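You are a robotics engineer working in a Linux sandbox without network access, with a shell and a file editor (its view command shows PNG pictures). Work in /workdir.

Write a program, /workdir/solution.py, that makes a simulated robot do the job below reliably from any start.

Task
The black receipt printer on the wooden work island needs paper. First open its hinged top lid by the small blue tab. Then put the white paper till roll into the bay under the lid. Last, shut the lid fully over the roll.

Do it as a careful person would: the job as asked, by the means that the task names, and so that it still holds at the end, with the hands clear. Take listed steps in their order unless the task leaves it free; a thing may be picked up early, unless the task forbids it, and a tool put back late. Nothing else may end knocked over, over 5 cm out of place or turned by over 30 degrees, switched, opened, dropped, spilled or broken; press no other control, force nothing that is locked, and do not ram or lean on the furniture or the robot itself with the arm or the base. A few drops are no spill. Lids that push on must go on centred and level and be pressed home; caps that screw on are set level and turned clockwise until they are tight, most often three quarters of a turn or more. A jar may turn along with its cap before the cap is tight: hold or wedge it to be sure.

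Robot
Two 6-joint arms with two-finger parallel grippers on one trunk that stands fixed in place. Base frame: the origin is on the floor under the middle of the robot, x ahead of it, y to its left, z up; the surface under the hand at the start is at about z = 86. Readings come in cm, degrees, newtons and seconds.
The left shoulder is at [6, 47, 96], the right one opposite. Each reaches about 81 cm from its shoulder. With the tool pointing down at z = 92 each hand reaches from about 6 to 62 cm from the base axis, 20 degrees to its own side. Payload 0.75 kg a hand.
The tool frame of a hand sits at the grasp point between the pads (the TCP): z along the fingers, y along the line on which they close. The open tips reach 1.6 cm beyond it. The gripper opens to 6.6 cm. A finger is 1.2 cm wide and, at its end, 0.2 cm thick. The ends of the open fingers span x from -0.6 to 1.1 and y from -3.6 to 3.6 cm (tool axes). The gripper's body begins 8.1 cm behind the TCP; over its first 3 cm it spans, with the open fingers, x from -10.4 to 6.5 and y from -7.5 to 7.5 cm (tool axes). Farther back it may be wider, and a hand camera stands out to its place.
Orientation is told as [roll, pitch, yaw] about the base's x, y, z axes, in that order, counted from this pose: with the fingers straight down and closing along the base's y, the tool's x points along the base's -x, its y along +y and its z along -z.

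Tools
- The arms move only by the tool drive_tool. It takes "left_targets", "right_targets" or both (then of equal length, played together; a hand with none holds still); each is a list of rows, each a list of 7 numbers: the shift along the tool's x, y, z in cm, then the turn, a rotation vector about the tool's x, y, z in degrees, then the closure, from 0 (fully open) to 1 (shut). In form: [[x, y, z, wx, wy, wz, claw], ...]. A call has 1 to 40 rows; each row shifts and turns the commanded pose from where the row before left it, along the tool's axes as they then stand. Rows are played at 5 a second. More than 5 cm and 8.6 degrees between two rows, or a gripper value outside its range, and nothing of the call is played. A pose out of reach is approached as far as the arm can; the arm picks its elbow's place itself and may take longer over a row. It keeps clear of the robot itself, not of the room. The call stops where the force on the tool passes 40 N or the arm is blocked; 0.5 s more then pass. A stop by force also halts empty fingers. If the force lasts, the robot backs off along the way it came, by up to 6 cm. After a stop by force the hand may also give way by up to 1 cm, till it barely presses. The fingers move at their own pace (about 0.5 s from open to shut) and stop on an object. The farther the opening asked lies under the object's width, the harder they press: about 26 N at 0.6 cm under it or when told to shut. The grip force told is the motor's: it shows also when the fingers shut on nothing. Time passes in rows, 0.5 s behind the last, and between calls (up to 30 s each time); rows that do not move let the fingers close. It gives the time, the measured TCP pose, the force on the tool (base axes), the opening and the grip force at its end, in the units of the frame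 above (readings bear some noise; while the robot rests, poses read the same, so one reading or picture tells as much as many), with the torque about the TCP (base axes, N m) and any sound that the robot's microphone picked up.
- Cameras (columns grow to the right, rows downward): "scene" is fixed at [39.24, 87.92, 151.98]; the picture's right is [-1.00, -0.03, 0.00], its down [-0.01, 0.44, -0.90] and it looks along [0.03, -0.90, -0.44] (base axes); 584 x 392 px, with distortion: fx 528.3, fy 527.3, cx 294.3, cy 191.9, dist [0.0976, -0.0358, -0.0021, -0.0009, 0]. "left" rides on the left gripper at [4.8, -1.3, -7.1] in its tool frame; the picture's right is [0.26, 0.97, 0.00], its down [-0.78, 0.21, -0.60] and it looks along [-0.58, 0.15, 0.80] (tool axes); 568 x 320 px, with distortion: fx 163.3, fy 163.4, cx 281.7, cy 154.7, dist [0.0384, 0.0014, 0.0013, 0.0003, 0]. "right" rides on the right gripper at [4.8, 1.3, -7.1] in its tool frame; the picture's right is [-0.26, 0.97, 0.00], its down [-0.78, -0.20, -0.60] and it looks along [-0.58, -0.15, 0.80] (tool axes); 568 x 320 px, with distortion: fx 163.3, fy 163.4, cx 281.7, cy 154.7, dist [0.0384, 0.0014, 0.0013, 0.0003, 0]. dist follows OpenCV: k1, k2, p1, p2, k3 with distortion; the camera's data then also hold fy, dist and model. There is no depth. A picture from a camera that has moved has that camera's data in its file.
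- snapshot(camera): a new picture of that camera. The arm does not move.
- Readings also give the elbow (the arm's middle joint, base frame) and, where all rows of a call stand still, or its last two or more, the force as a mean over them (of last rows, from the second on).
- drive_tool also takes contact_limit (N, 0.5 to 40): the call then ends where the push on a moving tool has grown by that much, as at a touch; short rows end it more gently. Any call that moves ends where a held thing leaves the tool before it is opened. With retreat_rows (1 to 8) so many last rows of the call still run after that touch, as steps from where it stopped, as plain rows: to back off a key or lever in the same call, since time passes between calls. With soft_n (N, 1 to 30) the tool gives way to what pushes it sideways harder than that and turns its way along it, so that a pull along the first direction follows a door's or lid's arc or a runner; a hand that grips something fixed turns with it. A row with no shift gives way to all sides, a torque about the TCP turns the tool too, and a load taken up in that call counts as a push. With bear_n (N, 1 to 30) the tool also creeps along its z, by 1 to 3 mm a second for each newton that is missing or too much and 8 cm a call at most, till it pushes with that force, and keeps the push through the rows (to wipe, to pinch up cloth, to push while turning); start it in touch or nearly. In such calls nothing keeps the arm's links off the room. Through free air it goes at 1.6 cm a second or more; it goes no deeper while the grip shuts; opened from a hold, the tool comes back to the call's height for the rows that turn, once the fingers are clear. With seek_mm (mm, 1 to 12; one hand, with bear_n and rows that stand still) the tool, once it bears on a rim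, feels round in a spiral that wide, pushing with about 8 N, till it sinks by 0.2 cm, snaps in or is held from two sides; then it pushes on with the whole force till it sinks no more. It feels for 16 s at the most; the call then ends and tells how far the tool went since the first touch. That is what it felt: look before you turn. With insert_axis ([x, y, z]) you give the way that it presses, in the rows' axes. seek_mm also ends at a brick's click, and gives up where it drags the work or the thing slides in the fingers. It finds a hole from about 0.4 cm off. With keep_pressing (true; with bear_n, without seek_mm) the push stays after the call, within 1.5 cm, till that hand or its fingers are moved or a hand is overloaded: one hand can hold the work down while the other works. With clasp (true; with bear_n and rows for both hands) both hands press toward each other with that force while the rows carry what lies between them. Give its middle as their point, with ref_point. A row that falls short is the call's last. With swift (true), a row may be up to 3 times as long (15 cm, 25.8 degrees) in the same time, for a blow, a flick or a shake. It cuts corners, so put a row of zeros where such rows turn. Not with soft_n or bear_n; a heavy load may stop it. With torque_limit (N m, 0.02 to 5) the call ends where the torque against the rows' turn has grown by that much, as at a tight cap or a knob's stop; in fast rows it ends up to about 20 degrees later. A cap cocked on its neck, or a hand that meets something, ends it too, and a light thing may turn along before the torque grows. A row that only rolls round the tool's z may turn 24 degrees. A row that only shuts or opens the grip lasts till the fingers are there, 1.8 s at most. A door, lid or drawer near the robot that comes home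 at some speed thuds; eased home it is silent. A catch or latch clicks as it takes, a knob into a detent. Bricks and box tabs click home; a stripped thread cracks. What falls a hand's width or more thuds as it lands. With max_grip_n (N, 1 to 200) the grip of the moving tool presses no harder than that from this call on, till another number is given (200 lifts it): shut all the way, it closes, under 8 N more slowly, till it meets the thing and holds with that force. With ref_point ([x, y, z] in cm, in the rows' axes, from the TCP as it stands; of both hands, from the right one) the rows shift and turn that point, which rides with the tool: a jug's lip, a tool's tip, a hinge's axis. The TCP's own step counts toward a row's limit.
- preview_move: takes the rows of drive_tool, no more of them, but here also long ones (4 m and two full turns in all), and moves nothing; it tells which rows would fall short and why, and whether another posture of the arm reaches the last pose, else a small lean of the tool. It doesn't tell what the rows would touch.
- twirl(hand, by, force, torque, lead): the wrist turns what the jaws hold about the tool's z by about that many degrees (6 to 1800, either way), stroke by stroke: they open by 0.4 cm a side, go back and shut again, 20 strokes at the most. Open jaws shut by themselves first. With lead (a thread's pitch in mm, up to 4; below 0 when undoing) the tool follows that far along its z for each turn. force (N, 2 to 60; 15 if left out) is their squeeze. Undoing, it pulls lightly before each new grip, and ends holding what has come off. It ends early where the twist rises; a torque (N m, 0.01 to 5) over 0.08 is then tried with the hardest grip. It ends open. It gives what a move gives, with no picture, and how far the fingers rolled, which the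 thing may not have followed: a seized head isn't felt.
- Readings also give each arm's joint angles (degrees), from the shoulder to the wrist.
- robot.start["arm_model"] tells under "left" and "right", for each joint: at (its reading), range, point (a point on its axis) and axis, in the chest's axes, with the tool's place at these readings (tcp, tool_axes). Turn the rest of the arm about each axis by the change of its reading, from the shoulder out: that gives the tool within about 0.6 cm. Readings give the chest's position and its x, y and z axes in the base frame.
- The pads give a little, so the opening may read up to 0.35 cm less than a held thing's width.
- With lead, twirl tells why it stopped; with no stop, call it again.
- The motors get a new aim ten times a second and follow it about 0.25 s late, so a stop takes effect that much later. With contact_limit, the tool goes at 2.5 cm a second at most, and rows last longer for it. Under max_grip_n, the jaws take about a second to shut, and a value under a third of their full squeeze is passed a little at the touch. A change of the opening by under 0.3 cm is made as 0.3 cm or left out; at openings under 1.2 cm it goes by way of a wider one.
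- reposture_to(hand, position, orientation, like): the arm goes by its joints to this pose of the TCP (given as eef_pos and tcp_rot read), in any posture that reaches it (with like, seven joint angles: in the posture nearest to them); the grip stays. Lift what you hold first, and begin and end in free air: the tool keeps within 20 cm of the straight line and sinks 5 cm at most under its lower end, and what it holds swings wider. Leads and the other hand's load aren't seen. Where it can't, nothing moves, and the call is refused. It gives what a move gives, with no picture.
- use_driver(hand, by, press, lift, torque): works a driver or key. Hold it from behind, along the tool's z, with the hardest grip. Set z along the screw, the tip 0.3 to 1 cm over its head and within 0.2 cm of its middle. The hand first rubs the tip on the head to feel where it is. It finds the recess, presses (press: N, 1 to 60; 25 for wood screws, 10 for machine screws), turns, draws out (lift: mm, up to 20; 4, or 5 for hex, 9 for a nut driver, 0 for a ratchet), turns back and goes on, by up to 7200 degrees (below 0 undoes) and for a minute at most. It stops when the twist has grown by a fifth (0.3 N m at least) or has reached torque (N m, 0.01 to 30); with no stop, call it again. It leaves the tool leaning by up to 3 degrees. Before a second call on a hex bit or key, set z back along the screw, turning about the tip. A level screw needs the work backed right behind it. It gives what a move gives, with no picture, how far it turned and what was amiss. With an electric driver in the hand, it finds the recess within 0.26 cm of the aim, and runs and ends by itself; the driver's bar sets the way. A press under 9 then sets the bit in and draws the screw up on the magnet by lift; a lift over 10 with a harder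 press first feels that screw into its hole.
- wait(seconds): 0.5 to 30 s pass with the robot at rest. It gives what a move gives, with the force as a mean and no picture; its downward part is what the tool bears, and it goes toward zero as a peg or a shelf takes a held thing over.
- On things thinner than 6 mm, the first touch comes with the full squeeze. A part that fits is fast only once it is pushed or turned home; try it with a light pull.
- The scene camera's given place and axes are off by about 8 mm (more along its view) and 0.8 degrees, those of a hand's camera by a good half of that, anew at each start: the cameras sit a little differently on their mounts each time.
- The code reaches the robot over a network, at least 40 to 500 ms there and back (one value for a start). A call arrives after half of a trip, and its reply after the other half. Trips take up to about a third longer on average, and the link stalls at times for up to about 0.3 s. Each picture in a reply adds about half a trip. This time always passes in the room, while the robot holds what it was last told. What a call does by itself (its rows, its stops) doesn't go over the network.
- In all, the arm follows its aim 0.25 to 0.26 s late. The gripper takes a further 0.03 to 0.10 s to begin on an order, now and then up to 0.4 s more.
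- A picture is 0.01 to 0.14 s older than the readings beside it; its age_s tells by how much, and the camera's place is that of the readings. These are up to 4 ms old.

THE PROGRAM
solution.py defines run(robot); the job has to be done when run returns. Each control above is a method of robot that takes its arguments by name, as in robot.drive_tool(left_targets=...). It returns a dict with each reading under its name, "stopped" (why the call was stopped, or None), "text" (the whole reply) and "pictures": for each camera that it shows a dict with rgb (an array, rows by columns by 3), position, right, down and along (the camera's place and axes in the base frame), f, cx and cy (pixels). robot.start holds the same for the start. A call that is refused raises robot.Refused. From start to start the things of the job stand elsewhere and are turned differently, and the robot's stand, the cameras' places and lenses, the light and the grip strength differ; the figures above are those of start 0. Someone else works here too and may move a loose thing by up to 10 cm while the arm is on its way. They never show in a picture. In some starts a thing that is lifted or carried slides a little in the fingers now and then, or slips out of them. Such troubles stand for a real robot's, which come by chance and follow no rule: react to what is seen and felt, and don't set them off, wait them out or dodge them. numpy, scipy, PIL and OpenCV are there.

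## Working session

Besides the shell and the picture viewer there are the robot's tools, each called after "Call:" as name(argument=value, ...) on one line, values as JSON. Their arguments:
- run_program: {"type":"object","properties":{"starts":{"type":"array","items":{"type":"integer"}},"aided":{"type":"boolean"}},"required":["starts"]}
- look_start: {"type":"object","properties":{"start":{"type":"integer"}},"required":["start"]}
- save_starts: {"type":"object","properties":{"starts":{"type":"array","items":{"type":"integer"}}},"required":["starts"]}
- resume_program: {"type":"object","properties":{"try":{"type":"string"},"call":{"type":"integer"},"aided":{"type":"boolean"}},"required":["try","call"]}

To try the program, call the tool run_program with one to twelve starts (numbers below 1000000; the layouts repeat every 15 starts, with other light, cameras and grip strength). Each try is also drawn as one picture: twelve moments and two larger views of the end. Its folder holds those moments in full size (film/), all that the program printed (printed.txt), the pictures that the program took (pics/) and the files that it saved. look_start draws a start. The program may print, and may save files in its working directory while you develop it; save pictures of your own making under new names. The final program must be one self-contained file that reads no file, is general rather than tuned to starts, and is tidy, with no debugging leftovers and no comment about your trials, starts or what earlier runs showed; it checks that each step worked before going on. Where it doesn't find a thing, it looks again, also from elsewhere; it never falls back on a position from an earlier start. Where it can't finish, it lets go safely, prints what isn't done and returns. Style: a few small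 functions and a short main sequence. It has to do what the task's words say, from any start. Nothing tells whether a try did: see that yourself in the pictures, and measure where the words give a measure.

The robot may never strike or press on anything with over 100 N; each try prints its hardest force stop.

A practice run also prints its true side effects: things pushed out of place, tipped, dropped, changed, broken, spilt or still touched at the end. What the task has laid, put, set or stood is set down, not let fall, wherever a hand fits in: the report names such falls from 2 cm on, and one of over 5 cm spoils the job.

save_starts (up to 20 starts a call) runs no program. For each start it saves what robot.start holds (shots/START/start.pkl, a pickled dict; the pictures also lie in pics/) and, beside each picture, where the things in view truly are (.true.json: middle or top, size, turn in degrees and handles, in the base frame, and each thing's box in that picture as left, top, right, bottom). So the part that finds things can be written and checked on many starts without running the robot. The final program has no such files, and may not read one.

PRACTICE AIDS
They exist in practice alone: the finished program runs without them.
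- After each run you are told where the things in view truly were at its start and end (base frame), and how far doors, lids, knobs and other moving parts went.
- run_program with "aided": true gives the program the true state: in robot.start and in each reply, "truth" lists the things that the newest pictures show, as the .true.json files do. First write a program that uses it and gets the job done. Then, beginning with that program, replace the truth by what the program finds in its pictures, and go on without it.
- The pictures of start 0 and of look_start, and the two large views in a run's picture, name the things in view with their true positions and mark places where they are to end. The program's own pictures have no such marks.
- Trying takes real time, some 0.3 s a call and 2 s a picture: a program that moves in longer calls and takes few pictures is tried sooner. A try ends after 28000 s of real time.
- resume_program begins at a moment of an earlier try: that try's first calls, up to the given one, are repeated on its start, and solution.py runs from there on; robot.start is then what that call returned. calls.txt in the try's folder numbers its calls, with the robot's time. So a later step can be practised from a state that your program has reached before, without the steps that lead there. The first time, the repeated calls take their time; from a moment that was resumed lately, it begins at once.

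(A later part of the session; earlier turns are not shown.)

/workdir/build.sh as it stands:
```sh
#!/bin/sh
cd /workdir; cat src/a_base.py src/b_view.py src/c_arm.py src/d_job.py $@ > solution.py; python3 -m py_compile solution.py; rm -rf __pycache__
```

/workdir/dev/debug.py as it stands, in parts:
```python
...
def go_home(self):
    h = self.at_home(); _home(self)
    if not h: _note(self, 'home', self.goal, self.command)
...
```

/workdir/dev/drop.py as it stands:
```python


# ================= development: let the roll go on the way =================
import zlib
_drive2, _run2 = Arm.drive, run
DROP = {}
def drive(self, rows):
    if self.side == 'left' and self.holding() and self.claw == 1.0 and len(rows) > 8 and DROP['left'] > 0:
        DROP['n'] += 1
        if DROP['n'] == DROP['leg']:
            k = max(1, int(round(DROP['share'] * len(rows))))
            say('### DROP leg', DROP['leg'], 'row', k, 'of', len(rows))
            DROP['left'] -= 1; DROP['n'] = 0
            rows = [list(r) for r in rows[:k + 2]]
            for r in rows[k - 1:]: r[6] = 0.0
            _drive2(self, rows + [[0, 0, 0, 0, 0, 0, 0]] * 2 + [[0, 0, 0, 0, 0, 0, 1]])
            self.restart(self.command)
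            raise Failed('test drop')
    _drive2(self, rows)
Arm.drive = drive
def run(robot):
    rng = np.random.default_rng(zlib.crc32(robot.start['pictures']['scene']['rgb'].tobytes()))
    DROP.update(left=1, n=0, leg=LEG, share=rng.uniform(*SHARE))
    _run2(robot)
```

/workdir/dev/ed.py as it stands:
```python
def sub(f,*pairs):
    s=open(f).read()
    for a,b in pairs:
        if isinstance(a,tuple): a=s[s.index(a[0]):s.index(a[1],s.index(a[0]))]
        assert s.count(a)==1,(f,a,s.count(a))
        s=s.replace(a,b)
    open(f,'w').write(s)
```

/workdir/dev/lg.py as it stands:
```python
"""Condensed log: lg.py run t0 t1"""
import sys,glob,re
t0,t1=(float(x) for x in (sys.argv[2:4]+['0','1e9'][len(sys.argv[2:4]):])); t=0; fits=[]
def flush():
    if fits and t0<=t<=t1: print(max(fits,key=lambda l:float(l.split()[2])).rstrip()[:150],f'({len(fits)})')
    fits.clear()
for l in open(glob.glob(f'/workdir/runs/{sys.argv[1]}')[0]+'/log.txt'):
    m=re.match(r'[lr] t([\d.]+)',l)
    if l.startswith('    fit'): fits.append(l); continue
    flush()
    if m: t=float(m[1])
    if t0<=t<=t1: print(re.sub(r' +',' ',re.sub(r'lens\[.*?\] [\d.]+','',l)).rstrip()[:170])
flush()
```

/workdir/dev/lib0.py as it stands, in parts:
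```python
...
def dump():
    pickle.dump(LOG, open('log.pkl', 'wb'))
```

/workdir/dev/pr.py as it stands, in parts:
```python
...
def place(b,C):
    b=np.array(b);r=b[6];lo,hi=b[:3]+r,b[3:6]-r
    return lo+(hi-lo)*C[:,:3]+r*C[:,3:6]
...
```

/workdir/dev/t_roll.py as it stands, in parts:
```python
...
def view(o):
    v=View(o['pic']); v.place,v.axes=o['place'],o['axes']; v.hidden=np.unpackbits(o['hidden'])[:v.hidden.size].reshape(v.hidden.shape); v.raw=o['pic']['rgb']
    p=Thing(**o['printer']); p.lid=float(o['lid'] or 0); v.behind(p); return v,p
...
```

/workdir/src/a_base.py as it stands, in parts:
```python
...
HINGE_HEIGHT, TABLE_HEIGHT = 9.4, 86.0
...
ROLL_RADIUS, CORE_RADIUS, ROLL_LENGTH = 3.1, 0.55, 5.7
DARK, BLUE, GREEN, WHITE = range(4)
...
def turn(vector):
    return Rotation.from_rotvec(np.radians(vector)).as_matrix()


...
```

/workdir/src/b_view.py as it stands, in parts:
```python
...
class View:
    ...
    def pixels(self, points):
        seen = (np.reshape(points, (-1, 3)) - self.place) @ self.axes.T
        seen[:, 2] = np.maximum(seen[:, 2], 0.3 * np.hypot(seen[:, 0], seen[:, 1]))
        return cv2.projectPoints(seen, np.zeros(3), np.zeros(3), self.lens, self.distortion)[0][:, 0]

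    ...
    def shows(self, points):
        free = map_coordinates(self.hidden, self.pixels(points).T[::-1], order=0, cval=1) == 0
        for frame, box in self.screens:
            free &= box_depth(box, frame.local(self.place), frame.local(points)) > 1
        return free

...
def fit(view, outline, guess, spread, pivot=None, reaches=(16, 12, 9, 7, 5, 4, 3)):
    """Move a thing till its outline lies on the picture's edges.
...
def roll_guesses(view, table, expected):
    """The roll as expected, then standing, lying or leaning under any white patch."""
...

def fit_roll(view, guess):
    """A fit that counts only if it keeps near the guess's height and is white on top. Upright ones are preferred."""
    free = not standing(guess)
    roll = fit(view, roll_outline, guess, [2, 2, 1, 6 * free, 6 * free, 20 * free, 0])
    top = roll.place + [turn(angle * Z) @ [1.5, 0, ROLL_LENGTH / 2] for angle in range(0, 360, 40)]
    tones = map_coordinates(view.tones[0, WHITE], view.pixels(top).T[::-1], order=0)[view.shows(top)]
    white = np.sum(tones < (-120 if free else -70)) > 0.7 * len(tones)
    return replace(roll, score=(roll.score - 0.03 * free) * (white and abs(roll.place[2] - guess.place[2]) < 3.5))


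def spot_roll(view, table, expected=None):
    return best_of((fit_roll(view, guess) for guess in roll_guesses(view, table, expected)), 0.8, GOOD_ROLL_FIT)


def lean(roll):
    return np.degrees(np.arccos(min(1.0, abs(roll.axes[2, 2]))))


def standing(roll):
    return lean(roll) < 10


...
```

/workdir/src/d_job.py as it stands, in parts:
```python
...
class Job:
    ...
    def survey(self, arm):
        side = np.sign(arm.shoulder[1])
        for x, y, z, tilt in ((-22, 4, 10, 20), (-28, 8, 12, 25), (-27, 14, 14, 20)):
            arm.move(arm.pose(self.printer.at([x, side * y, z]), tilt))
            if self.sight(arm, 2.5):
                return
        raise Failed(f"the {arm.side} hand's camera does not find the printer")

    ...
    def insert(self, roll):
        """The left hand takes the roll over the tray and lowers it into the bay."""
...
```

Call:
run_program(starts=[48,63,73,78,88,36], aided=true)

```text
start 48: the program ran to its end; ended at 208 s after 95 calls; force stops 0; side effects: none; picture: runs/023_start48/film.png
truly, at the start (base frame, cm): receipt printer lid middle [57.6, 5.9, 95.5], turned to -0.0 degrees (shut 0.0, open 95.0); till roll middle [39.3, -12.2, 88.8], turned 127.0 degrees
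truly, at the end (base frame, cm): receipt printer lid middle [57.5, 5.9, 95.5], turned to -0.0 degrees (shut 0.0, open 95.0); till roll middle [57.9, 5.0, 90.3], turned 153.0 degrees; receipt roll bay top [58.0, 5.9, 87.5], turned -90.0 degrees
truly, parts that move: receipt printer lid turns from 0 (shut) to 95 (open) degrees: -0 at the start, -0 to 93.9 on the way, -0 at the end; receipt print button slides from 0 (shut) to 3 (open) mm: -0 at the start, -0 to -0 on the way, -0 at the end; maker stamp slides from 0 (shut) to 16 (open) mm: -0 at the start, -0 to -0 on the way, -0 at the end
load_roll: test drop
The roll is in the bay and the lid is shut.

start 63: the program ran to its end; ended at 228 s after 130 calls; force stops 0; side effects: none; picture: runs/023_start63/film.png
truly, at the start (base frame, cm): receipt printer lid middle [57.6, 5.9, 95.5], turned to -0.0 degrees (shut 0.0, open 95.0); till roll middle [39.3, -12.2, 88.8], turned 127.0 degrees
truly, at the end (base frame, cm): receipt printer lid middle [57.6, 6.0, 95.5], turned to -0.0 degrees (shut 0.0, open 95.0); till roll middle [57.8, 5.6, 90.6], turned -131.0 degrees; receipt roll bay top [58.0, 5.9, 87.5], turned -91.0 degrees
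truly, parts that move: receipt printer lid turns from 0 (shut) to 95 (open) degrees: -0 at the start, -0 to 94.2 on the way, -0 at the end; receipt print button slides from 0 (shut) to 3 (open) mm: -0 at the start, -0 to -0 on the way, -0 at the end; maker stamp slides from 0 (shut) to 16 (open) mm: -0 at the start, -0 to -0 on the way, -0 at the end
load_roll: the roll is not where it was
load_roll: test drop
The roll is in the bay and the lid is shut.

start 73: the program ran to its end; ended at 274 s after 151 calls; force stops 0; side effects: none; picture: runs/023_start73/film.png
truly, at the start (base frame, cm): receipt printer lid middle [57.6, 5.9, 95.5], turned to -0.0 degrees (shut 0.0, open 95.0); till roll middle [38.1, -11.4, 88.8], turned 3.0 degrees
truly, at the end (base frame, cm): receipt printer lid middle [57.6, 6.0, 95.5], turned to -0.0 degrees (shut 0.0, open 95.0); till roll middle [58.4, 4.8, 90.5], turned 49.0 degrees; receipt roll bay top [58.0, 6.0, 87.5], turned -91.0 degrees
truly, parts that move: receipt printer lid turns from 0 (shut) to 95 (open) degrees: -0 at the start, -0 to 93.7 on the way, -0 at the end; receipt print button slides from 0 (shut) to 3 (open) mm: -0 at the start, -0 to -0 on the way, -0 at the end; maker stamp slides from 0 (shut) to 16 (open) mm: -0 at the start, -0 to -0 on the way, -0 at the end
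load_roll: the roll is not where it was
load_roll: test drop
load_roll: the left arm stopped: stopped in row 7 (left hand): the held thing left the tool; the commanded pose is now the measured one
The roll is in the bay and the lid is shut.

start 78: the program ran to its end; ended at 214 s after 96 calls; force stops 0; side effects: none; picture: runs/023_start78/film.png
truly, at the start (base frame, cm): receipt printer lid middle [57.6, 5.9, 95.5], turned to -0.0 degrees (shut 0.0, open 95.0); till roll middle [39.3, -12.2, 88.8], turned 127.0 degrees
truly, at the end (base frame, cm): receipt printer lid middle [57.6, 6.1, 95.5], turned to -0.0 degrees (shut 0.0, open 95.0); till roll middle [58.0, 5.4, 90.6], turned -129.0 degrees; receipt roll bay top [58.0, 6.1, 87.5], turned -91.0 degrees
truly, parts that move: receipt printer lid turns from 0 (shut) to 95 (open) degrees: -0 at the start, -0 to 94.4 on the way, -0 at the end; receipt print button slides from 0 (shut) to 3 (open) mm: -0 at the start, -0 to -0 on the way, -0 at the end; maker stamp slides from 0 (shut) to 16 (open) mm: -0 at the start, -0 to -0 on the way, -0 at the end
load_roll: test drop
The roll is in the bay and the lid is shut.

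start 88: the program ran to its end; ended at 286 s after 123 calls; force stops 0; side effects: none; picture: runs/023_start88/film.png
truly, at the start (base frame, cm): receipt printer lid middle [57.6, 5.9, 95.5], turned to -0.0 degrees (shut 0.0, open 95.0); till roll middle [38.1, -11.4, 88.8], turned 3.0 degrees
truly, at the end (base frame, cm): receipt printer lid middle [66.1, 5.8, 103.2], turned to 93.9 degrees (shut 0.0, open 95.0); till roll middle [41.1, -2.0, 89.8], turned 20.0 degrees; receipt roll bay top [58.0, 5.9, 87.5], turned -91.0 degrees
truly, parts that move: receipt printer lid turns from 0 (shut) to 95 (open) degrees: -0 at the start, -0 to 93.9 on the way, 93.9 at the end; receipt print button slides from 0 (shut) to 3 (open) mm: -0 at the start, -0 to -0 on the way, -0 at the end; maker stamp slides from 0 (shut) to 16 (open) mm: -0 at the start, -0 to -0 on the way, -0 at the end
load_roll: test drop
load_roll: the roll is not where it was
load_roll: the roll is not where it was
load_roll: the roll is not where it was
load_roll: the roll is not where it was
load_roll: the roll is not where it was
load_roll: the roll is not where it was
load_roll: the roll is not where it was
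Not done: the roll is not in the bay, and the lid is not shut.

start 36: the program ran to its end; ended at 321 s after 157 calls; force stops 0; side effects: none; picture: runs/023_start36/film.png
truly, at the start (base frame, cm): receipt printer lid middle [57.6, 10.9, 95.5], turned to -0.0 degrees (shut 0.0, open 95.0); till roll middle [42.9, -11.6, 88.8], turned -151.0 degrees
truly, at the end (base frame, cm): receipt printer lid middle [66.0, 10.8, 103.2], turned to 93.5 degrees (shut 0.0, open 95.0); till roll middle [41.4, 3.2, 89.8], turned -126.0 degrees; receipt roll bay top [58.0, 11.0, 87.5], turned -91.0 degrees
truly, parts that move: receipt printer lid turns from 0 (shut) to 95 (open) degrees: -0 at the start, -0 to 93.5 on the way, 93.5 at the end; receipt print button slides from 0 (shut) to 3 (open) mm: -0 at the start, -0 to -0 on the way, -0 at the end; maker stamp slides from 0 (shut) to 16 (open) mm: -0 at the start, -0 to -0 on the way, -0 at the end
load_roll: the left arm stopped: stopped in row 6 (left hand): the held thing left the tool; the commanded pose is now the measured one
load_roll: the left arm stopped: stopped in row 1 (left hand): the held thing left the tool; the commanded pose is now the measured one
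load_roll: test drop
load_roll: the roll is not where it was
load_roll: the roll is not where it was
load_roll: the roll is not where it was
load_roll: the roll is not where it was
load_roll: the roll is not where it was
Not done: the roll is not in the bay, and the lid is not shut.
```

```bash
cd /workdir && grep -n "FAILED" runs/023_start88/log.txt | head -4 | cut -c1-80; python3 dev/lg.py 023_start88 92 132 | cut -c1-150;  python3 dev/lg.py 023_start36 180 225 | cut -c1-150
```

```text
95:!!! FAILED test drop
175:!!! FAILED the roll is not where it was
269:!!! FAILED the roll is not where it was
341:!!! FAILED the roll is not where it was
l t92.2 n3 goal[ 40.8 6. 110.9 -0.3 34.2 0. ] err[-1.08 -2.73 -1.35] F[ 6. -8. -1.] o6.59 q[74. 3. 59.]
l t94.0 nhome goal[ 29. 44.3 117.6 0. 0. 0. ] err[ 0.6 -0.16 -0.58] F[12. -1. 8.] o6.59 q[ 91. -0. 108.]
 scene #10 lid:93.9[66.1, 5.8, 103.2] roll:[41.1, -2.0, 89.8]22
    fit roll 0.92 at[41.11 -4.58 89.97] d[1.15 0.89 0.15] r[  5.2 -13.9 -50.7] lid 0.0 (20)
r t100.4 n22 goal[ 35.6 -11.7 104.1 0. 24. 0. ] err[-0.19 -0.24 -0.62] F[ -8. -12. -4.] o6.59 q[90. -5. 57.]
 look right #11 lid:93.9[66.1, 5.8, 103.2] roll:[41.1, -2.0, 89.8]22
    fit prin 0.79 at[65.23  3.81 96.07] d[ 0.07  0.13 -0.2 ] r[-0.1 -0.2 -0. ] lid 93.6 (9)
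 cal right skew[ 4.4 1.6 -2.6] shift[ 0.12 -3.49 1.31] change[ 0.02 -0.23 0.06]
    fit roll 0.82 at[40.45 -4.79 91.18] d[0.48 0.14 1.35] r[  7.7 -12.3 -55. ] lid 0.0 (12)
r t104.3 nhome goal[ 30.1 -50.5 117.3 0. 0. 0. ] err[ 0.58 0.04 -0.55] F[12. 0. 8.] o6.59 q[ 90. -0. 109.]
l t109.3 n22 goal[ 40.3 -1. 103.8 -33.3 33.5 0. ] err[ 0.08 0.04 -0. ] F[-14. 15. -5.] o6.59 q[66. 26. 64.]
 look left #12 lid:93.9[66.1, 5.8, 103.2] roll:[41.1, -2.0, 89.8]22
    fit roll 0.90 at[40.29 -4.1  91.1 ] d[-0.15  0.69 -0.08] r[-0.  -0.7 -2.9] lid 0.0 (1)
l t111.0 n4 goal[ 40.4 -0.3 98.7 -38.2 33.5 0. ] err[-0.24 -0.06 0.01] F[ 2. -1. 6.] o6.59 q[73. 30. 59.]
 look left #13 lid:93.9[66.1, 5.8, 103.2] roll:[41.1, -2.0, 89.8]22
    fit roll 0.91 at[40.29 -4.23 91.07] d[-0.01 -0.13 -0.03] r[-0.   0.   0.1] lid 0.0 (24)
!!! FAILED the roll is not where it was
l t117.1 n8 goal[ 40.4 3.5 104.5 -38.2 33.5 0. ] err[ 0.14 -0.11 -0.16] F[ 8. -8. -3.] o6.59 q[74. 29. 65.]
l t118.2 n2 goal[ 40.4 3.5 106. -38.2 33.5 0. ] err[ 0.16 -0.02 0.12] F[ 1. -2. -8.] o6.59 q[71. 29. 67.]
l t119.4 n3 goal[ 40.4 3.5 106. -38.2 33.5 0. ] err[ 0.23 -0.04 0.26] F[ 1. -1. -8.] o6.59 q[71. 29. 67.]
l t121.0 nhome goal[ 29. 44.3 117.6 0. 0. 0. ] err[ 0.59 -0.17 -0.53] F[11. -2. 8.] o6.59 q[ 91. 0. 108.]
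 scene #14 lid:93.9[66.1, 5.8, 103.2] roll:[41.1, -2.0, 89.8]22
    fit roll 0.92 at[41.1  -4.57 89.98] d[1.16 0.89 0.15] r[  5.1 -13.8 -50.7] lid 0.0 (15)
r t127.0 n22 goal[ 35.6 -11.7 104.1 0. 24. 0. ] err[-0.07 -0.27 -0.69] F[ -8. -13. -4.] o6.59 q[90. -5. 57.]
 look right #15 lid:93.9[66.1, 5.8, 103.2] roll:[41.1, -2.0, 89.8]22
    fit prin 0.81 at[65.17  3.82 96.1 ] d[ 0.03  0.05 -0.01] r[ 0.1 -0.   0.2] lid 93.3 (7)
 cal right skew[ 4.2 1.7 -2.4] shift[ 0.05 -3.43 1.37] change[-0.07 0.06 0.06]
    fit roll 0.82 at[40.4  -4.79 91.24] d[0.41 0.09 1.41] r[  7.5 -12.4 -54.9] lid 0.0 (15)
r t131.4 nhome goal[ 30.1 -50.4 117.4 0. 0. 0. ] err[ 0.55 0.03 -0.53] F[12. 1. 8.] o6.59 q[ 90. -0. 109.]
l t180.6 n3 goal[40.6 1.8 91.5 0. 26. 0. ] err[ 0.05 -0.01 -0.06] F[-11. 14. 1.] o6.03 q[79. -3. 45.]
l t182.8 n7 goal[40.6 1.8 95. 0. 26. 0. ] err[ 0.06 -0.03 -0.15] F[ 0. 1. -12.] o6.03 q[75. -3. 50.]
### DROP leg 1 row 6 of 11
l t186.2 n11 goal[ 43.5 10.4 101.3 -2.7 26. 0. ] err[-1.05 -2.39 -1.97] F[ 9. -10. -2.] o0.0 q[81. -2. 54.]
!!! FAILED test drop
l t189.2 n11 goal[ 41.3 13. 109.8 -2.7 26. 0. ] err[-0.84 -2.62 -1.71] F[ 1. 0. -10.] o0.0 q[76. -2. 66.]
l t190.2 n1 goal[ 41.3 13. 109.8 -2.7 26. 0. ] err[-0.83 -2.59 -1.59] F[-0. -1. -9.] o0.0 q[75. -2. 66.]
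l t192.0 n3 goal[ 41.3 13. 109.8 -2.7 26. 0. ] err[-0.84 -2.59 -1.48] F[ 0. -2. -9.] o6.58 q[75. -2. 66.]
l t193.9 nhome goal[ 29.7 47.4 116.3 0. 0. 0. ] err[ 0.65 -0.04 -0.57] F[13. -1. 9.] o6.58 q[ 91. -0. 108.]
 scene #25 lid:93.5[66.0, 10.8, 103.2] roll:[41.4, 3.2, 89.8]23
    fit roll 0.92 at[41.53  3.12 88.52] d[ 1.12  0.39 -0.03] r[  5.9 -13.3 -52.6] lid 0.0 (35)
l t201.0 n20 goal[ 35.9 10.1 102.8 0. 24. 0. ] err[-0.09 0.17 -0.18] F[-10. 13. -3.] o6.58 q[90. -3. 58.]
 look left #26 lid:93.5[66.0, 10.8, 103.2] roll:[41.4, 3.2, 89.8]23
    fit prin 0.82 at[64.91 11.53 95.06] d[ 0.27 -1.91  0.92] r[-0.8 -1.  -0.5] lid 92.3 (12)
 cal left skew[-2.7 1.6 0.1] shift[-0.13 0.13 0.51] change[ 0.22 -0.31 0.25]
    fit roll 0.86 at[40.79  3.61 89.84] d[0.44 1.83 1.29] r[  7.4 -12.2 -54.4] lid 0.0 (20)
l t205.8 n7 goal[ 40.5 7.2 102.5 -35. 26. 0. ] err[-0.05 -0.06 -0.09] F[-16. 14. -6.] o6.58 q[75. 15. 64.]
 look left #27 lid:93.5[66.0, 10.8, 103.2] roll:[41.4, 3.2, 89.8]23
    fit roll 0.91 at[40.6   3.53 89.99] d[-0.19 -0.08  0.15] r[0.4 0.2 0.6] lid 0.0 (1)
l t208.0 n5 goal[ 40.3 7.1 97.6 -33.8 26. 0. ] err[-0.24 0.14 -0.37] F[ 3. -2. 7.] o6.58 q[83. 16. 56.]
 look left #28 lid:93.5[66.0, 10.8, 103.2] roll:[41.4, 3.2, 89.8]23
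    fit roll 0.91 at[40.84  3.52 89.91] d[ 0.24 -0.01 -0.07] r[0.  0.1 0.6] lid 0.0 (42)
!!! FAILED the roll is not where it was
l t215.9 n9 goal[ 40. 10.1 104. -33.8 26. 0. ] err[ 0.32 -0.35 0.39] F[ -0. -1. -10.] o6.58 q[79. 15. 65.]
l t217.1 n2 goal[ 40. 10.1 106. -33.8 26. 0. ] err[ 0.36 -0.37 0.46] F[ 0. -1. -10.] o6.58 q[75. 14. 68.]
l t218.5 n3 goal[ 40. 10.1 106. -33.8 26. 0. ] err[ 0.34 -0.34 0.57] F[ 0. -1. -9.] o6.58 q[75. 14. 68.]
l t220.3 nhome goal[ 29.9 47.1 116.5 0. 0. 0. ] err[ 0.67 -0.21 -0.51] F[14. -1. 10.] o6.58 q[ 90. 0. 109.]
 scene #29 lid:93.5[66.0, 10.8, 103.2] roll:[41.4, 3.2, 89.8]23
    fit roll 0.92 at[41.56  3.11 88.51] d[ 1.14  0.38 -0.04] r[  5.9 -13.5 -53.2] lid 0.0 (35)
```

```bash
cd /workdir && python3 dev/mkset.py >/dev/null; cat > dev/t_white.py <<'EOF'
import sys; sys.path.insert(0,'/workdir/dev')
from t_roll import *
def one(o):
    v,p=view(o); true=np.array(o['roll']['centre'])+[0,0,p.place[2]-95.4]; tilt=o['roll'].get('tilt',0); tilt=min(tilt,180-tilt)
    if o['opening']<6.4 or true[2]>92.5: return []
    out=[]
    for g in roll_guesses(v,p.place[2]-HINGE_HEIGHT,None):
        free=not standing(g); r=fit(v,roll_outline,g,[2,2,1,6*free,6*free,20*free,0])
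        if r.score<.64 or abs(r.place[2]-g.place[2])>3.5: continue
        top=r.place+[turn(a*Z)@[1.5,0,2.85] for a in range(0,360,40)]
        t=map_coordinates(v.tones[0,WHITE],v.pixels(top).T[::-1],order=0)[v.shows(top)]
        ok=np.linalg.norm(r.place-true)<4.2
        out.append((o['name'],o['side'],free,bool(ok),bool(ok and abs(lean(r)-tilt)<14),round(float(r.score),2),float(np.percentile(t,70).round()) if len(t) else 999,(r.place-true).round().tolist()))
        if out[-1][4] and r.score>.8 and not free: break
    return out
if __name__=='__main__':
    R=Pool(2).map(one,S,1); pickle.dump(R,open('/workdir/tmp/white.pkl','wb'))
    G=[max((x for x in r if x[4]),key=lambda x:x[5]) for r in R if any(x[4] for x in r)]
    for free in (0,1): print('good',free,[(x[0],x[5],x[6]) for x in sorted((x for x in G if x[2]==free),key=lambda x:-x[6])[:12]])
    W=[max((x for x in r if not x[3] and x[6]<0),key=lambda x:x[5]) for r in R if any(not x[3] and x[6]<0 for x in r)]
    for x in sorted(W,key=lambda x:-x[5])[:16]: print('wrong',x)
EOF
time python3 dev/t_white.py
```

```text
good 0 [('021_start10:23', 0.74, -83.0), ('021_start11:33', 0.81, -102.0), ('022_start28:23', 0.81, -102.0), ('021_start14:23', 0.82, -106.0), ('022_start18:27', 0.85, -108.0), ('020_start0:29', 0.73, -109.0), ('020_start3:18', 0.8, -111.0), ('020_start5:27', 0.76, -113.0), ('021_start9:23', 0.82, -113.0), ('020_start6:32', 0.75, -116.0), ('022_start33:23', 0.86, -119.0), ('021_start1:23', 0.83, -120.0)]
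good 1 [('020_start0:14', 0.76, 999), ('022_start43:11', 0.71, 999), ('022_start43:24', 0.84, -68.0), ('023_start73:37', 0.81, -74.0), ('023_start88:13', 0.91, -75.0), ('023_start36:28', 0.91, -88.0), ('016_start10:23', 0.82, -89.0), ('021_start2:28', 0.84, -100.0), ('021_start12:27', 0.74, -102.0), ('023_start63:32', 0.83, -106.0), ('021_start8:23', 0.73, -137.0), ('023_start88:12', 0.9, -141.0)]
wrong ('016_start2:52', 'left', True, False, False, 0.8, -82.0, [31.0, -5.0, 1.0])
wrong ('016_start2:46', 'left', True, False, False, 0.79, -66.0, [31.0, -1.0, 2.0])
wrong ('022_start18:15', 'left', True, False, False, 0.78, -70.0, [28.0, 28.0, -0.0])
wrong ('021_start7:19', 'scene', True, False, False, 0.77, -163.0, [-0.0, -4.0, -1.0])
wrong ('023_start73:24', 'scene', True, False, False, 0.77, -66.0, [11.0, 3.0, -0.0])
wrong ('022_start18:11', 'left', True, False, False, 0.75, -41.0, [5.0, 12.0, 1.0])
wrong ('022_start21:32', 'left', True, False, False, 0.75, -109.0, [6.0, -0.0, -1.0])
wrong ('022_start58:19', 'scene', True, False, False, 0.75, -97.0, [18.0, 30.0, -1.0])
wrong ('022_start43:20', 'scene', True, False, False, 0.74, -230.0, [-2.0, -3.0, -1.0])
wrong ('023_start73:19', 'scene', True, False, False, 0.74, -62.0, [11.0, 2.0, -0.0])
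wrong ('023_start73:22', 'left', True, False, False, 0.74, -68.0, [1.0, 10.0, 1.0])
wrong ('023_start73:27', 'left', True, False, False, 0.74, -68.0, [1.0, 10.0, 0.0])
wrong ('016_start0:13', 'scene', True, False, False, 0.73, -75.0, [-1.0, 13.0, 1.0])
wrong ('020_start0:15', 'scene', True, False, False, 0.73, -88.0, [4.0, 16.0, 1.0])
wrong ('023_start73:33', 'scene', True, False, False, 0.73, -63.0, [-5.0, -7.0, -1.0])
wrong ('016_start2:28', 'left', True, False, False, 0.72, -40.0, [-1.0, 12.0, 2.0])
real	3m13.423s
user	6m18.049s
sys	0m4.485s
```

```bash
cd /workdir && cat > tmp/e.py <<'EOF'
import sys; sys.path.insert(0,'dev')
from ed import sub
sub('src/b_view.py',
(("def fit_roll","def spot_roll"),'''def fit_roll(view, guess):
    """A fit that counts only if it keeps near the guess's height and is very close or white on top."""
    tipped = not standing(guess)
    roll = fit(view, roll_outline, guess, [2, 2, 1, 6 * tipped, 6 * tipped, 20 * tipped, 0])
    top = roll.place + [turn(angle * Z) @ [1.5, 0, ROLL_LENGTH / 2] for angle in range(0, 360, 40)]
    tones = map_coordinates(view.tones[0, WHITE], view.pixels(top).T[::-1], order=0)[view.shows(top)]
    white = np.sum(tones < (-120 if tipped else -70)) > 0.7 * len(tones)
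    counts = abs(roll.place[2] - guess.place[2]) < 3.5 and (white or roll.score > 0.83)
    return replace(roll, score=counts * (roll.score - 0.03 * tipped))


'''))
EOF
python3 tmp/e.py; echo "LEG, SHARE = 1, (0.55, 1.0)" > tmp/cfg.py; ./build.sh dev/debug.py dev/drop.py tmp/cfg.py
```

```text
(no output)
```

Call:
run_program(starts=[88,36,93,103,108,51], aided=true)

```text
start 88: the program ran to its end; ended at 217 s after 107 calls; force stops 0; side effects: none; picture: runs/024_start88/film.png
truly, at the start (base frame, cm): receipt printer lid middle [57.6, 5.9, 95.5], turned to -0.0 degrees (shut 0.0, open 95.0); till roll middle [38.1, -11.4, 88.8], turned 3.0 degrees
truly, at the end (base frame, cm): receipt printer lid middle [57.6, 6.0, 95.5], turned to -0.0 degrees (shut 0.0, open 95.0); till roll middle [57.9, 5.0, 90.6], turned 50.0 degrees; receipt roll bay top [58.0, 6.0, 87.5], turned -91.0 degrees
truly, parts that move: receipt printer lid turns from 0 (shut) to 95 (open) degrees: -0 at the start, -0 to 94 on the way, -0 at the end; receipt print button slides from 0 (shut) to 3 (open) mm: -0 at the start, -0 to -0 on the way, -0 at the end; maker stamp slides from 0 (shut) to 16 (open) mm: -0 at the start, -0 to -0 on the way, -0 at the end
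load_roll: the roll is not where it was
load_roll: test drop
The roll is in the bay and the lid is shut.

start 36: the program ran to its end; ended at 246 s after 126 calls; force stops 0; side effects: none; picture: runs/024_start36/film.png
truly, at the start (base frame, cm): receipt printer lid middle [57.6, 10.9, 95.5], turned to -0.0 degrees (shut 0.0, open 95.0); till roll middle [42.9, -11.6, 88.8], turned -151.0 degrees
truly, at the end (base frame, cm): receipt printer lid middle [57.6, 11.0, 95.5], turned to -0.0 degrees (shut 0.0, open 95.0); till roll middle [57.0, 11.4, 90.3], turned -95.0 degrees
truly, parts that move: receipt printer lid turns from 0 (shut) to 95 (open) degrees: -0 at the start, -0 to 93.6 on the way, -0 at the end; receipt print button slides from 0 (shut) to 3 (open) mm: -0 at the start, -0 to -0 on the way, -0 at the end; maker stamp slides from 0 (shut) to 16 (open) mm: -0 at the start, -0 to -0 on the way, -0 at the end
load_roll: test drop
The roll is in the bay and the lid is shut.

start 93: the program ran to its end; ended at 192 s after 92 calls; force stops 0; side effects: none; picture: runs/024_start93/film.png
truly, at the start (base frame, cm): receipt printer lid middle [57.6, 5.9, 95.5], turned to -0.0 degrees (shut 0.0, open 95.0); till roll middle [39.3, -12.2, 88.8], turned 127.0 degrees
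truly, at the end (base frame, cm): receipt printer lid middle [57.5, 5.9, 95.5], turned to -0.0 degrees (shut 0.0, open 95.0); till roll middle [58.1, 4.9, 90.3], turned 152.0 degrees; receipt roll bay top [57.9, 5.9, 87.5], turned -90.0 degrees
truly, parts that move: receipt printer lid turns from 0 (shut) to 95 (open) degrees: -0 at the start, -0 to 93.2 on the way, -0 at the end; receipt print button slides from 0 (shut) to 3 (open) mm: -0 at the start, -0 to -0 on the way, -0 at the end; maker stamp slides from 0 (shut) to 16 (open) mm: -0 at the start, -0 to -0 on the way, -0 at the end
load_roll: test drop
The roll is in the bay and the lid is shut.

start 103: the program ran to its end; ended at 210 s after 98 calls; force stops 0; side effects: none; picture: runs/024_start103/film.png
truly, at the start (base frame, cm): receipt printer lid middle [57.6, 5.9, 95.5], turned to -0.0 degrees (shut 0.0, open 95.0); till roll middle [38.1, -11.4, 88.8], turned 3.0 degrees
truly, at the end (base frame, cm): receipt printer lid middle [57.6, 6.0, 95.5], turned to -0.0 degrees (shut 0.0, open 95.0); till roll middle [58.1, 4.9, 90.3], turned 28.0 degrees; receipt roll bay top [58.0, 6.0, 87.5], turned -92.0 degrees
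truly, parts that move: receipt printer lid turns from 0 (shut) to 95 (open) degrees: -0 at the start, -0 to 94.2 on the way, -0 at the end; receipt print button slides from 0 (shut) to 3 (open) mm: -0 at the start, -0 to -0 on the way, -0 at the end; maker stamp slides from 0 (shut) to 16 (open) mm: -0 at the start, -0 to -0 on the way, -0 at the end
load_roll: test drop
The roll is in the bay and the lid is shut.

start 108: the program ran to its end; ended at 218 s after 99 calls; force stops 0; side effects: none; picture: runs/024_start108/film.png
truly, at the start (base frame, cm): receipt printer lid middle [57.6, 5.9, 95.5], turned to -0.0 degrees (shut 0.0, open 95.0); till roll middle [39.3, -12.2, 88.8], turned 127.0 degrees; receipt printer middle [51.2, 3.9, 90.4], turned -90.0 degrees
truly, at the end (base frame, cm): receipt printer lid middle [57.5, 5.9, 95.5], turned to -0.0 degrees (shut 0.0, open 95.0); till roll middle [58.1, 4.9, 90.3], turned 149.0 degrees; receipt roll bay top [58.0, 5.9, 87.5], turned -91.0 degrees
truly, parts that move: receipt printer lid turns from 0 (shut) to 95 (open) degrees: -0 at the start, -0 to 94.5 on the way, -0 at the end; receipt print button slides from 0 (shut) to 3 (open) mm: -0 at the start, -0 to -0 on the way, -0 at the end; maker stamp slides from 0 (shut) to 16 (open) mm: -0 at the start, -0 to -0 on the way, -0 at the end
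load_roll: test drop
The roll is in the bay and the lid is shut.

start 51: the program ran to its end; ended at 241 s after 112 calls; force stops 0; side effects: none; picture: runs/024_start51/film.png
truly, at the start (base frame, cm): receipt printer lid middle [57.6, 10.9, 95.5], turned to -0.0 degrees (shut 0.0, open 95.0); till roll middle [42.9, -11.6, 88.8], turned -151.0 degrees
truly, at the end (base frame, cm): receipt printer lid middle [57.6, 11.0, 95.5], turned to -0.0 degrees (shut 0.0, open 95.0); till roll middle [57.5, 9.9, 90.3], turned -138.0 degrees; receipt roll bay top [58.0, 11.0, 87.5], turned -92.0 degrees
truly, parts that move: receipt printer lid turns from 0 (shut) to 95 (open) degrees: -0 at the start, -0 to 93.3 on the way, -0 at the end; receipt print button slides from 0 (shut) to 3 (open) mm: -0 at the start, -0 to -0 on the way, -0 at the end; maker stamp slides from 0 (shut) to 16 (open) mm: -0 at the start, -0 to -0 on the way, -0 at the end
load_roll: test drop
load_roll: the roll is not where it was
The roll is in the bay and the lid is shut.
```

```bash
cd /workdir && cat > dev/drops.sh <<'EOF'
for d in runs/$1_*; do echo $d $(grep -h "###" $d/log.txt) $(awk '/FAILED (test|.*left the tool)/{f=1} f&&/ scene #/{print $2, $(NF-2),$(NF-1),$NF; f=0}' $d/log.txt); done
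EOF
sh dev/drops.sh 024; grep -nE "reposture|snapshot.*scene" runs/023_start88/calls.txt | head -12; grep -nE "reposture|scene" runs/023_start36/calls.txt | sed -n 10,22p; head -3 runs/023_start88/calls.txt
cat > dev/resume.py <<'EOF'


_open = Job.open_lid
def open_lid(self):
    _open(self)
    self.survey(self.right); self.right.go_home(); self.survey(self.left); self.left.go_home()
Job.open_lid = open_lid
EOF
./build.sh dev/debug.py dev/resume.py
```

```text
runs/024_start103 ### DROP leg 1 row 11 of 17 #10 roll:[40.9, -2.1, 88.8]0
runs/024_start108 ### DROP leg 1 row 10 of 17 #10 roll:[41.5, -4.5, 88.8]0
runs/024_start36 ### DROP leg 1 row 6 of 11 #15 roll:[41.4, 3.1, 89.8]22
runs/024_start51 ### DROP leg 1 row 11 of 20 #10 roll:[42.6, -1.0, 88.8]0
runs/024_start88 ### DROP leg 1 row 9 of 13 #14 roll:[41.2, -4.9, 89.1]90
runs/024_start93 ### DROP leg 1 row 16 of 17 #10 roll:[42.9, 2.1, 90.9]1
4:4 10.0 s reposture_to
19:19 54.8 s reposture_to
20:20 58.2 s reposture_to
25:25 65.1 s reposture_to
41:41 94.0 s reposture_to
45:45 104.3 s reposture_to
53:53 121.0 s reposture_to
57:57 131.4 s reposture_to
65:65 148.7 s reposture_to
69:69 158.7 s reposture_to
75:75 172.4 s reposture_to
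79:79 182.7 s reposture_to
135:135 270.9 s reposture_to
146:146 295.9 s reposture_to
157:157 321.0 s reposture_to
1 0.1 s snapshot
2 7.2 s drive_tool
3 7.3 s snapshot
```

Call:
resume_program(try="023_start88", call=41, aided=true)

```text
start 88: the program ran to its end; ended at 262 s after 83 calls; force stops 1, the hardest at 40 N; side effects: none; picture: runs/025_start88/film.png
truly, at the start (base frame, cm): receipt printer lid middle [57.6, 5.9, 95.5], turned to -0.0 degrees (shut 0.0, open 95.0); till roll middle [38.1, -11.4, 88.8], turned 3.0 degrees
truly, at the end (base frame, cm): receipt printer lid middle [57.6, 6.0, 95.5], turned to -0.0 degrees (shut 0.0, open 95.0); till roll middle [58.2, 4.9, 90.3], turned 42.0 degrees; receipt roll bay top [58.0, 6.0, 87.5], turned -91.0 degrees
truly, parts that move: receipt printer lid turns from 0 (shut) to 95 (open) degrees: -0 at the start, -0 to 93.9 on the way, -0 at the end; receipt print button slides from 0 (shut) to 3 (open) mm: -0 at the start, -0 to -0 on the way, -0 at the end; maker stamp slides from 0 (shut) to 16 (open) mm: -0 at the start, -0 to -0 on the way, -0 at the end
open_lid: the right arm stopped: stopped in row 7 (right hand): the force on the tool passed its limit at 40 N (the readings are from after the stop); the commanded pose is now the measured one
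The roll is in the bay and the lid is shut.
```

Call:
resume_program(try="023_start36", call=135, aided=true)

```text
start 36: the program ran to its end; ended at 404 s after 68 calls; force stops 0; side effects: none; picture: runs/026_start36/film.png
truly, at the start (base frame, cm): receipt printer lid middle [57.6, 10.9, 95.5], turned to -0.0 degrees (shut 0.0, open 95.0); till roll middle [42.9, -11.6, 88.8], turned -151.0 degrees
truly, at the end (base frame, cm): receipt printer lid middle [57.5, 11.0, 95.5], turned to -0.0 degrees (shut 0.0, open 95.0); till roll middle [57.7, 10.5, 90.3], turned -74.0 degrees; receipt roll bay top [58.0, 11.0, 87.5], turned -91.0 degrees
truly, parts that move: receipt printer lid turns from 0 (shut) to 95 (open) degrees: -0 at the start, -0 to 93.5 on the way, -0 at the end; maker stamp slides from 0 (shut) to 16 (open) mm: -0 at the start, -0 to -0 on the way, -0 at the end; receipt print button slides from 0 (shut) to 3 (open) mm: -0 at the start, -0 to -0 on the way, -0 at the end
The roll is in the bay and the lid is shut.
```

```bash
cd /workdir && python3 dev/lg.py 024_start36 140 200 | cut -c1-150
```

```text
l t140.4 n19 goal[ 35.8 10.1 102.8 0. 24. 0. ] err[-0.04 0.21 -0.25] F[-10. 12. -4.] o6.59 q[91. -3. 57.]
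 look left #16 lid:93.6[66.0, 10.8, 103.2] roll:[41.4, 3.1, 89.8]22
    fit prin 0.81 at[65.05 11.63 94.89] d[-0.04 -3.96  0.31] r[-3.9 -0.8 -5.1] lid 92.1 (9)
 cal left skew[-2.9 1.2 0.4] shift[-0.18 0.33 0.44] change[0.05 0.03 0.22]
    fit roll 0.86 at[40.82  3.55 89.87] d[0.35 1.87 1.32] r[  6.3 -13.  -53.5] lid 0.0 (20)
l t144.3 n6 goal[ 40.5 7.2 102.5 -34.6 26. 0. ] err[ 0.02 0.02 -0.17] F[-16. 13. -7.] o6.59 q[74. 14. 65.]
 look left #17 lid:93.6[66.0, 10.8, 103.2] roll:[41.4, 3.1, 89.8]22
    fit roll 0.91 at[40.63  3.51 90.01] d[-0.19 -0.03  0.14] r[0.7 0.1 0. ] lid 0.0 (1)
l t146.4 n4 goal[ 40.4 7.1 97.7 -34.4 26. 0. ] err[-0.07 -0.04 0.16] F[ 3. -2. 7.] o6.59 q[81. 16. 58.]
 look left #18 lid:93.6[66.0, 10.8, 103.2] roll:[41.4, 3.1, 89.8]22
    fit roll 0.91 at[40.81  3.52 89.95] d[ 0.19  0.01 -0.06] r[-0.3 -0.1 -0.3] lid 0.0 (1)
l t148.0 n2 goal[ 40.6 7.1 96.8 -35.1 26. 0. ] err[-0.04 -0.05 -0.15] F[ 2. -1. 6.] o6.59 q[81. 16. 57.]
 look left #19 lid:93.6[66.0, 10.8, 103.2] roll:[41.4, 3.1, 89.8]22
    fit roll 0.91 at[40.89  3.49 89.94] d[ 0.08 -0.03 -0.01] r[-0.1  0.1  0.2] lid 0.0 (1)
l t149.8 n3 goal[ 40.9 3.1 96.8 -34.7 26. 0. ] err[ 0.24 -0.05 0.33] F[-15. 16. -4.] o6.59 q[70. 16. 60.]
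l t151.0 n2 goal[ 40.9 3.1 96.8 -34.7 26. 0. ] err[-0.24 0.11 -0.1 ] F[ 19. -18. 1.] o6.59 q[71. 15. 60.]
l t152.2 n2 goal[ 40.9 3.1 96.8 -34.7 26. 0. ] err[ 0.25 -0.09 0.23] F[-16. 17. -5.] o6.59 q[70. 15. 60.]
l t153.3 n2 goal[ 40.9 3.1 96.8 -34.7 26. 0. ] err[-0.16 0.14 -0.12] F[ 18. -18. 2.] o6.59 q[71. 15. 60.]
l t154.5 n2 goal[ 40.9 3.1 96.8 -34.7 26. 0. ] err[-0.08 0. -0.07] F[-14. 16. -3.] o6.59 q[71. 15. 60.]
l t157.5 n11 goal[ 40.9 3.1 92.6 -34.7 26. 0. ] err[-0.12 0.07 -0.1 ] F[ 2. -4. 7.] o6.59 q[76. 17. 54.]
l t159.1 n3 goal[ 40.9 3.1 92.6 -34.7 26. 0. ] err[-0.11 0.09 -0.14] F[ 1. -2. 9.] o6.1 q[76. 17. 54.]
l t161.1 n6 goal[ 40.9 3.1 96.1 -34.7 26. 0. ] err[ 0.14 -0.07 -0.21] F[ -1. -0. -11.] o6.1 q[71. 16. 59.]
l t163.7 n9 goal[ 43.6 10.1 101.2 -3.5 26. 0. ] err[ 0.11 -0.19 0.01] F[ 16. -16. -0.] o6.1 q[81. -1. 55.]
 look left #20 lid:93.6[66.0, 10.8, 103.2] roll:[43.9, 9.8, 98.3]21
    fit prin 0.78 at[65.3  11.48 94.5 ] d[ 1.46 -0.54  2.49] r[-3.3 -3.2  1.5] lid 92.7 (6)
 cal left skew[-1.9 -1. 1. ] shift[-0.73 0.76 -0.15] change[-0.55 0.44 -0.59]
l t168.4 n14 goal[ 57.5 11.4 101.9 -3.5 35.5 0. ] err[ 0.02 -0.03 -0.41] F[-25. 15. -9.] o6.11 q[50. 1. 59.]
l t169.4 n1 goal[ 57.5 11.4 101.9 -3.5 35.5 0. ] err[ 0.14 -0.1 -0.06] F[-26. 17. -10.] o6.11 q[49. 1. 60.]
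l t170.6 n2 goal[ 57.5 11.4 101.9 -3.5 35.5 0. ] err[ 0.02 -0.04 -0.23] F[ 28. -21. 4.] o6.11 q[50. 1. 60.]
l t171.8 n2 goal[ 57.5 11.4 101.9 -3.5 35.5 0. ] err[ 0.13 -0.04 0.42] F[ 20. -14. 1.] o6.11 q[49. 1. 60.]
l t172.9 n2 goal[ 57.5 11.4 101.9 -3.5 35.5 0. ] err[-0.16 0.17 -0.44] F[ 29. -20. 6.] o6.11 q[52. 1. 59.]
 look left #21 lid:93.6[66.0, 10.8, 103.2] roll:[58.3, 10.8, 99.2]14
    fit prin 0.83 at[64.63 11.32 95.06] d[0.06 1.52 0.39] r[0.5 0.1 0.1] lid 94.8 (9)
 cal left skew[-2.3 -1.4 1.1] shift[-0.34 1.1 -0.4 ] change[ 0.39 0.34 -0.25]
l t176.5 n8 goal[57.7 11.3 97.3 -3.5 31.3 0. ] err[-0.17 0.09 -0.2 ] F[1. 0. 4.] o6.11 q[51. -0. 60.]
l t177.7 n2 goal[57.7 11.3 97.3 -3.5 31.3 0. ] err[ 0.01 -0.11 -0.16] F[-25. 18. -7.] o6.11 q[50. -0. 60.]
l t178.9 n2 goal[57.7 11.3 97.3 -3.5 31.3 0. ] err[ 0.06 -0.18 0.03] F[ 15. -11. -2.] o6.11 q[50. -0. 60.]
l t180.0 n2 goal[57.7 11.3 97.3 -3.5 31.3 0. ] err[ 0.13 -0.02 0.16] F[ 27. -19. 1.] o6.11 q[50. -0. 60.]
l t181.1 n1 goal[57.7 11.3 97.3 -3.5 31.3 0. ] err[-0.15 0.19 -0.09] F[ 30. -22. 4.] o6.11 q[51. -0. 60.]
 look left #22 lid:93.6[66.0, 10.8, 103.2] roll:[57.9, 10.6, 95.2]18
    fit roll 0.76 at[57.43 11.53 94.65] d[-0.03  0.01  0.02] r[-0.   0.1  0. ] lid 0.0 (1)
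l t183.4 n5 goal[57.8 11.2 94.2 -3.5 28.3 0. ] err[-0.03 0.18 -0.22] F[-26. 18. -7.] o6.11 q[50. -0. 61.]
l t185.5 n6 goal[57.8 11.2 92.9 -3.5 28.3 0. ] err[0.01 0.15 0.3 ] F[ 16. -11. 14.] o6.11 q[51. -0. 59.]
l t187.9 n3 goal[57.8 11.2 92.9 -3.5 28.3 0. ] err[0. 0.14 0.32] F[-8. 6. -3.] o6.59 q[51. -0. 59.]
l t191.4 n13 goal[ 57.8 11.2 101.9 -3.5 36.8 0. ] err[-0.25 0.14 0.21] F[ 3. -2. -8.] o6.59 q[52. 0. 58.]
l t193.2 n5 goal[ 50.1 16.8 102.8 0. 24. 0. ] err[0.02 0.1 0.4 ] F[ 19. -14. 4.] o6.59 q[68. -2. 67.]
 look left #23 lid:93.6[66.0, 10.8, 103.2] roll:[57.0, 11.4, 90.3]1
    fit prin 0.78 at[65.13 11.52 95.17] d[-0.12 -2.63  1.36] r[-8.2 -3.1 -3.2] lid 95.7 (19)
 cal left skew[-2.5 1.5 0.9] shift[-0.09 0.86 0.07] change[ 0.25 -0.24 0.47]
    fit roll 0.85 at[56.37 12.34 90.11] d[-1.08  0.66  1.83] r[-0. -0. -0.] lid 0.0 (1)
l t196.5 nhome goal[ 29.9 47.9 116.1 0. 0. 0. ] err[ 0.72 -0.04 -0.58] F[14. -1. 10.] o6.59 q[ 90. -0. 108.]
 scene #24 lid:93.6[66.0, 10.8, 103.2] roll:[57.0, 11.4, 90.3]1
    fit prin 0.75 at[65.02 11.58 94.83] d[-0.01 -0.01 -0.  ] r[-0.  -0.  -0.2] lid 92.3 (6)
```

```bash
cd /workdir && python3 dev/lg.py 025_start88 0 135 | cut -c1-170; python3 dev/lg.py 023_start88 0 12 | cut -c1-170
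```

```text
 scene #0 lid:93.9[66.1, 5.8, 103.2] roll:[41.1, -2.0, 89.8]22
    fit prin 0.68 at[65.9   3.12 94.74] d[ 1.39 -2.34 -0.66] r[-0.4  0.1 -1. ] lid -2.6 (5)
r t101.1 n23 goal[ 43.8 -0.5 104.7 0. 28.1 0. ] err[-0.22 -0.14 0.14] F[-15. -20. -9.] o6.59 q[51. -1. 70.]
 look right #1 lid:93.9[66.1, 5.8, 103.2] roll:[41.1, -2.0, 89.8]22
    fit prin 0.66 at[66.57  6.26 94.45] d[ 1.39  1.72 -0.63] r[3.9 0.5 0.6] lid -3.1 (12)
 cal right skew[-2.9 2.7 0.2] shift[-0.84 -2.16 0.52] change[-0.84 -2.16 0.52]
r t104.1 nhome goal[ 29.2 -49.2 116.5 0. 0. 0. ] err[ 0.63 0.03 -0.54] F[12. 1. 8.] o6.59 q[ 90. -0. 109.]
l t109.0 n21 goal[ 44. 7.5 104.7 0. 20. 0. ] err[-0.42 0.38 0.3 ] F[-14. 14. -7.] o6.59 q[60. -1. 76.]
 look left #2 lid:93.9[66.1, 5.8, 103.2] roll:[41.1, -2.0, 89.8]22
    fit prin 0.71 at[65.98  7.52 92.85] d[-0.13 -2.99  0.13] r[-13.1   1.9  -3.8] lid -4.5 (7)
 cal left skew[ 2.1 -2.4 4. ] shift[-0.83 -3.08 0.27] change[-0.83 -3.08 0.27]
l t116.1 n26 goal[ 45.8 11.5 99.3 -20. 80. -90. ] err[-0.26 0.33 -0.03] F[-11. 5. 3.] o6.59 q[123. -44. -40.]
 look left #3 lid:93.9[66.1, 5.8, 103.2] roll:[41.1, -2.0, 89.8]22
    fit prin 0.72 at[65.13  2.76 94.42] d[-0.74 -1.71  1.68] r[-3.3  2.3 -7. ] lid -8.6 (13)
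 cal left skew[-7.7 -2. 13.7] shift[-1.17 -4.6 -1.15] change[-0.33 -1.52 -1.41]
r t124.0 n30 goal[40.6 -0.3 92. 0. 32. 90. ] err[0.25 0.36 1.99] F[ 4. 5. 19.] o0.0 q[78. 4. 35.]
!!! FAILED the right arm stopped: stopped in row 7 (right hand): the force on the tool passed its limit at 40 N (the readings are from after the stop); the commanded pose
r t126.2 n7 goal[40.6 -0.3 86.8 0. 32. 90. ] err[0.77 1.19 7. ] F[ 0. 3. -0.] o0.0 q[80. 4. 27.] ['stops so far: 1, the hardest at 40 N', 'stopped in row 7 (right hand): 
l t128.8 n10 goal[ 41.1 15.8 98.8 -20. 80. -90. ] err[0.08 0.01 0.07] F[12. -6. -5.] o6.59 q[133. -59. -43.] ['stops so far: 1, the hardest at 40 N']
l t130.5 n5 goal[ 41.1 15.8 106. -20. 80. -90. ] err[-0.14 0.07 0.31] F[ 2. 1. -9.] o6.59 q[128. -72. -35.] ['stops so far: 1, the hardest at 40 N']
l t131.7 n3 goal[ 41.1 15.8 106. -20. 80. -90. ] err[-0.13 0.07 0.39] F[ 3. 1. -8.] o6.59 q[128. -72. -35.] ['stops so far: 1, the hardest at 40 N']
 scene #0 lid:-0.0[57.6, 5.9, 95.5] roll:[38.1, -11.4, 88.8]0
    fit prin 0.79 at[65.28  3.58 96.11] d[  3.75 -11.02   0.71] r[ -0.2  -0.3 -40.2] lid -0.8 (6)
r t7.2 n23 goal[ 43.3 -0.3 106.1 0. 29.4 0. ] err[-0.02 -0. -0.2 ] F[-16. -20. -11.] o6.59 q[51. -1. 70.]
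 look right #1 lid:-0.0[57.6, 5.9, 95.5] roll:[38.1, -11.4, 88.8]0
    fit prin 0.73 at[65.98  6.31 96.16] d[ 2.16 -0.95  0.14] r[-2.2 -4.3 -6.7] lid -0.1 (11)
 cal right skew[2.1 2.2 0.1] shift[-0.1 -2.77 1.21] change[-0.1 -2.77 1.21]
r t10.0 nhome goal[ 29.9 -49.8 117.2 0. 0. 0. ] err[ 0.61 0.08 -0.52] F[12. 0. 8.] o6.59 q[ 91. -0. 108.]
```

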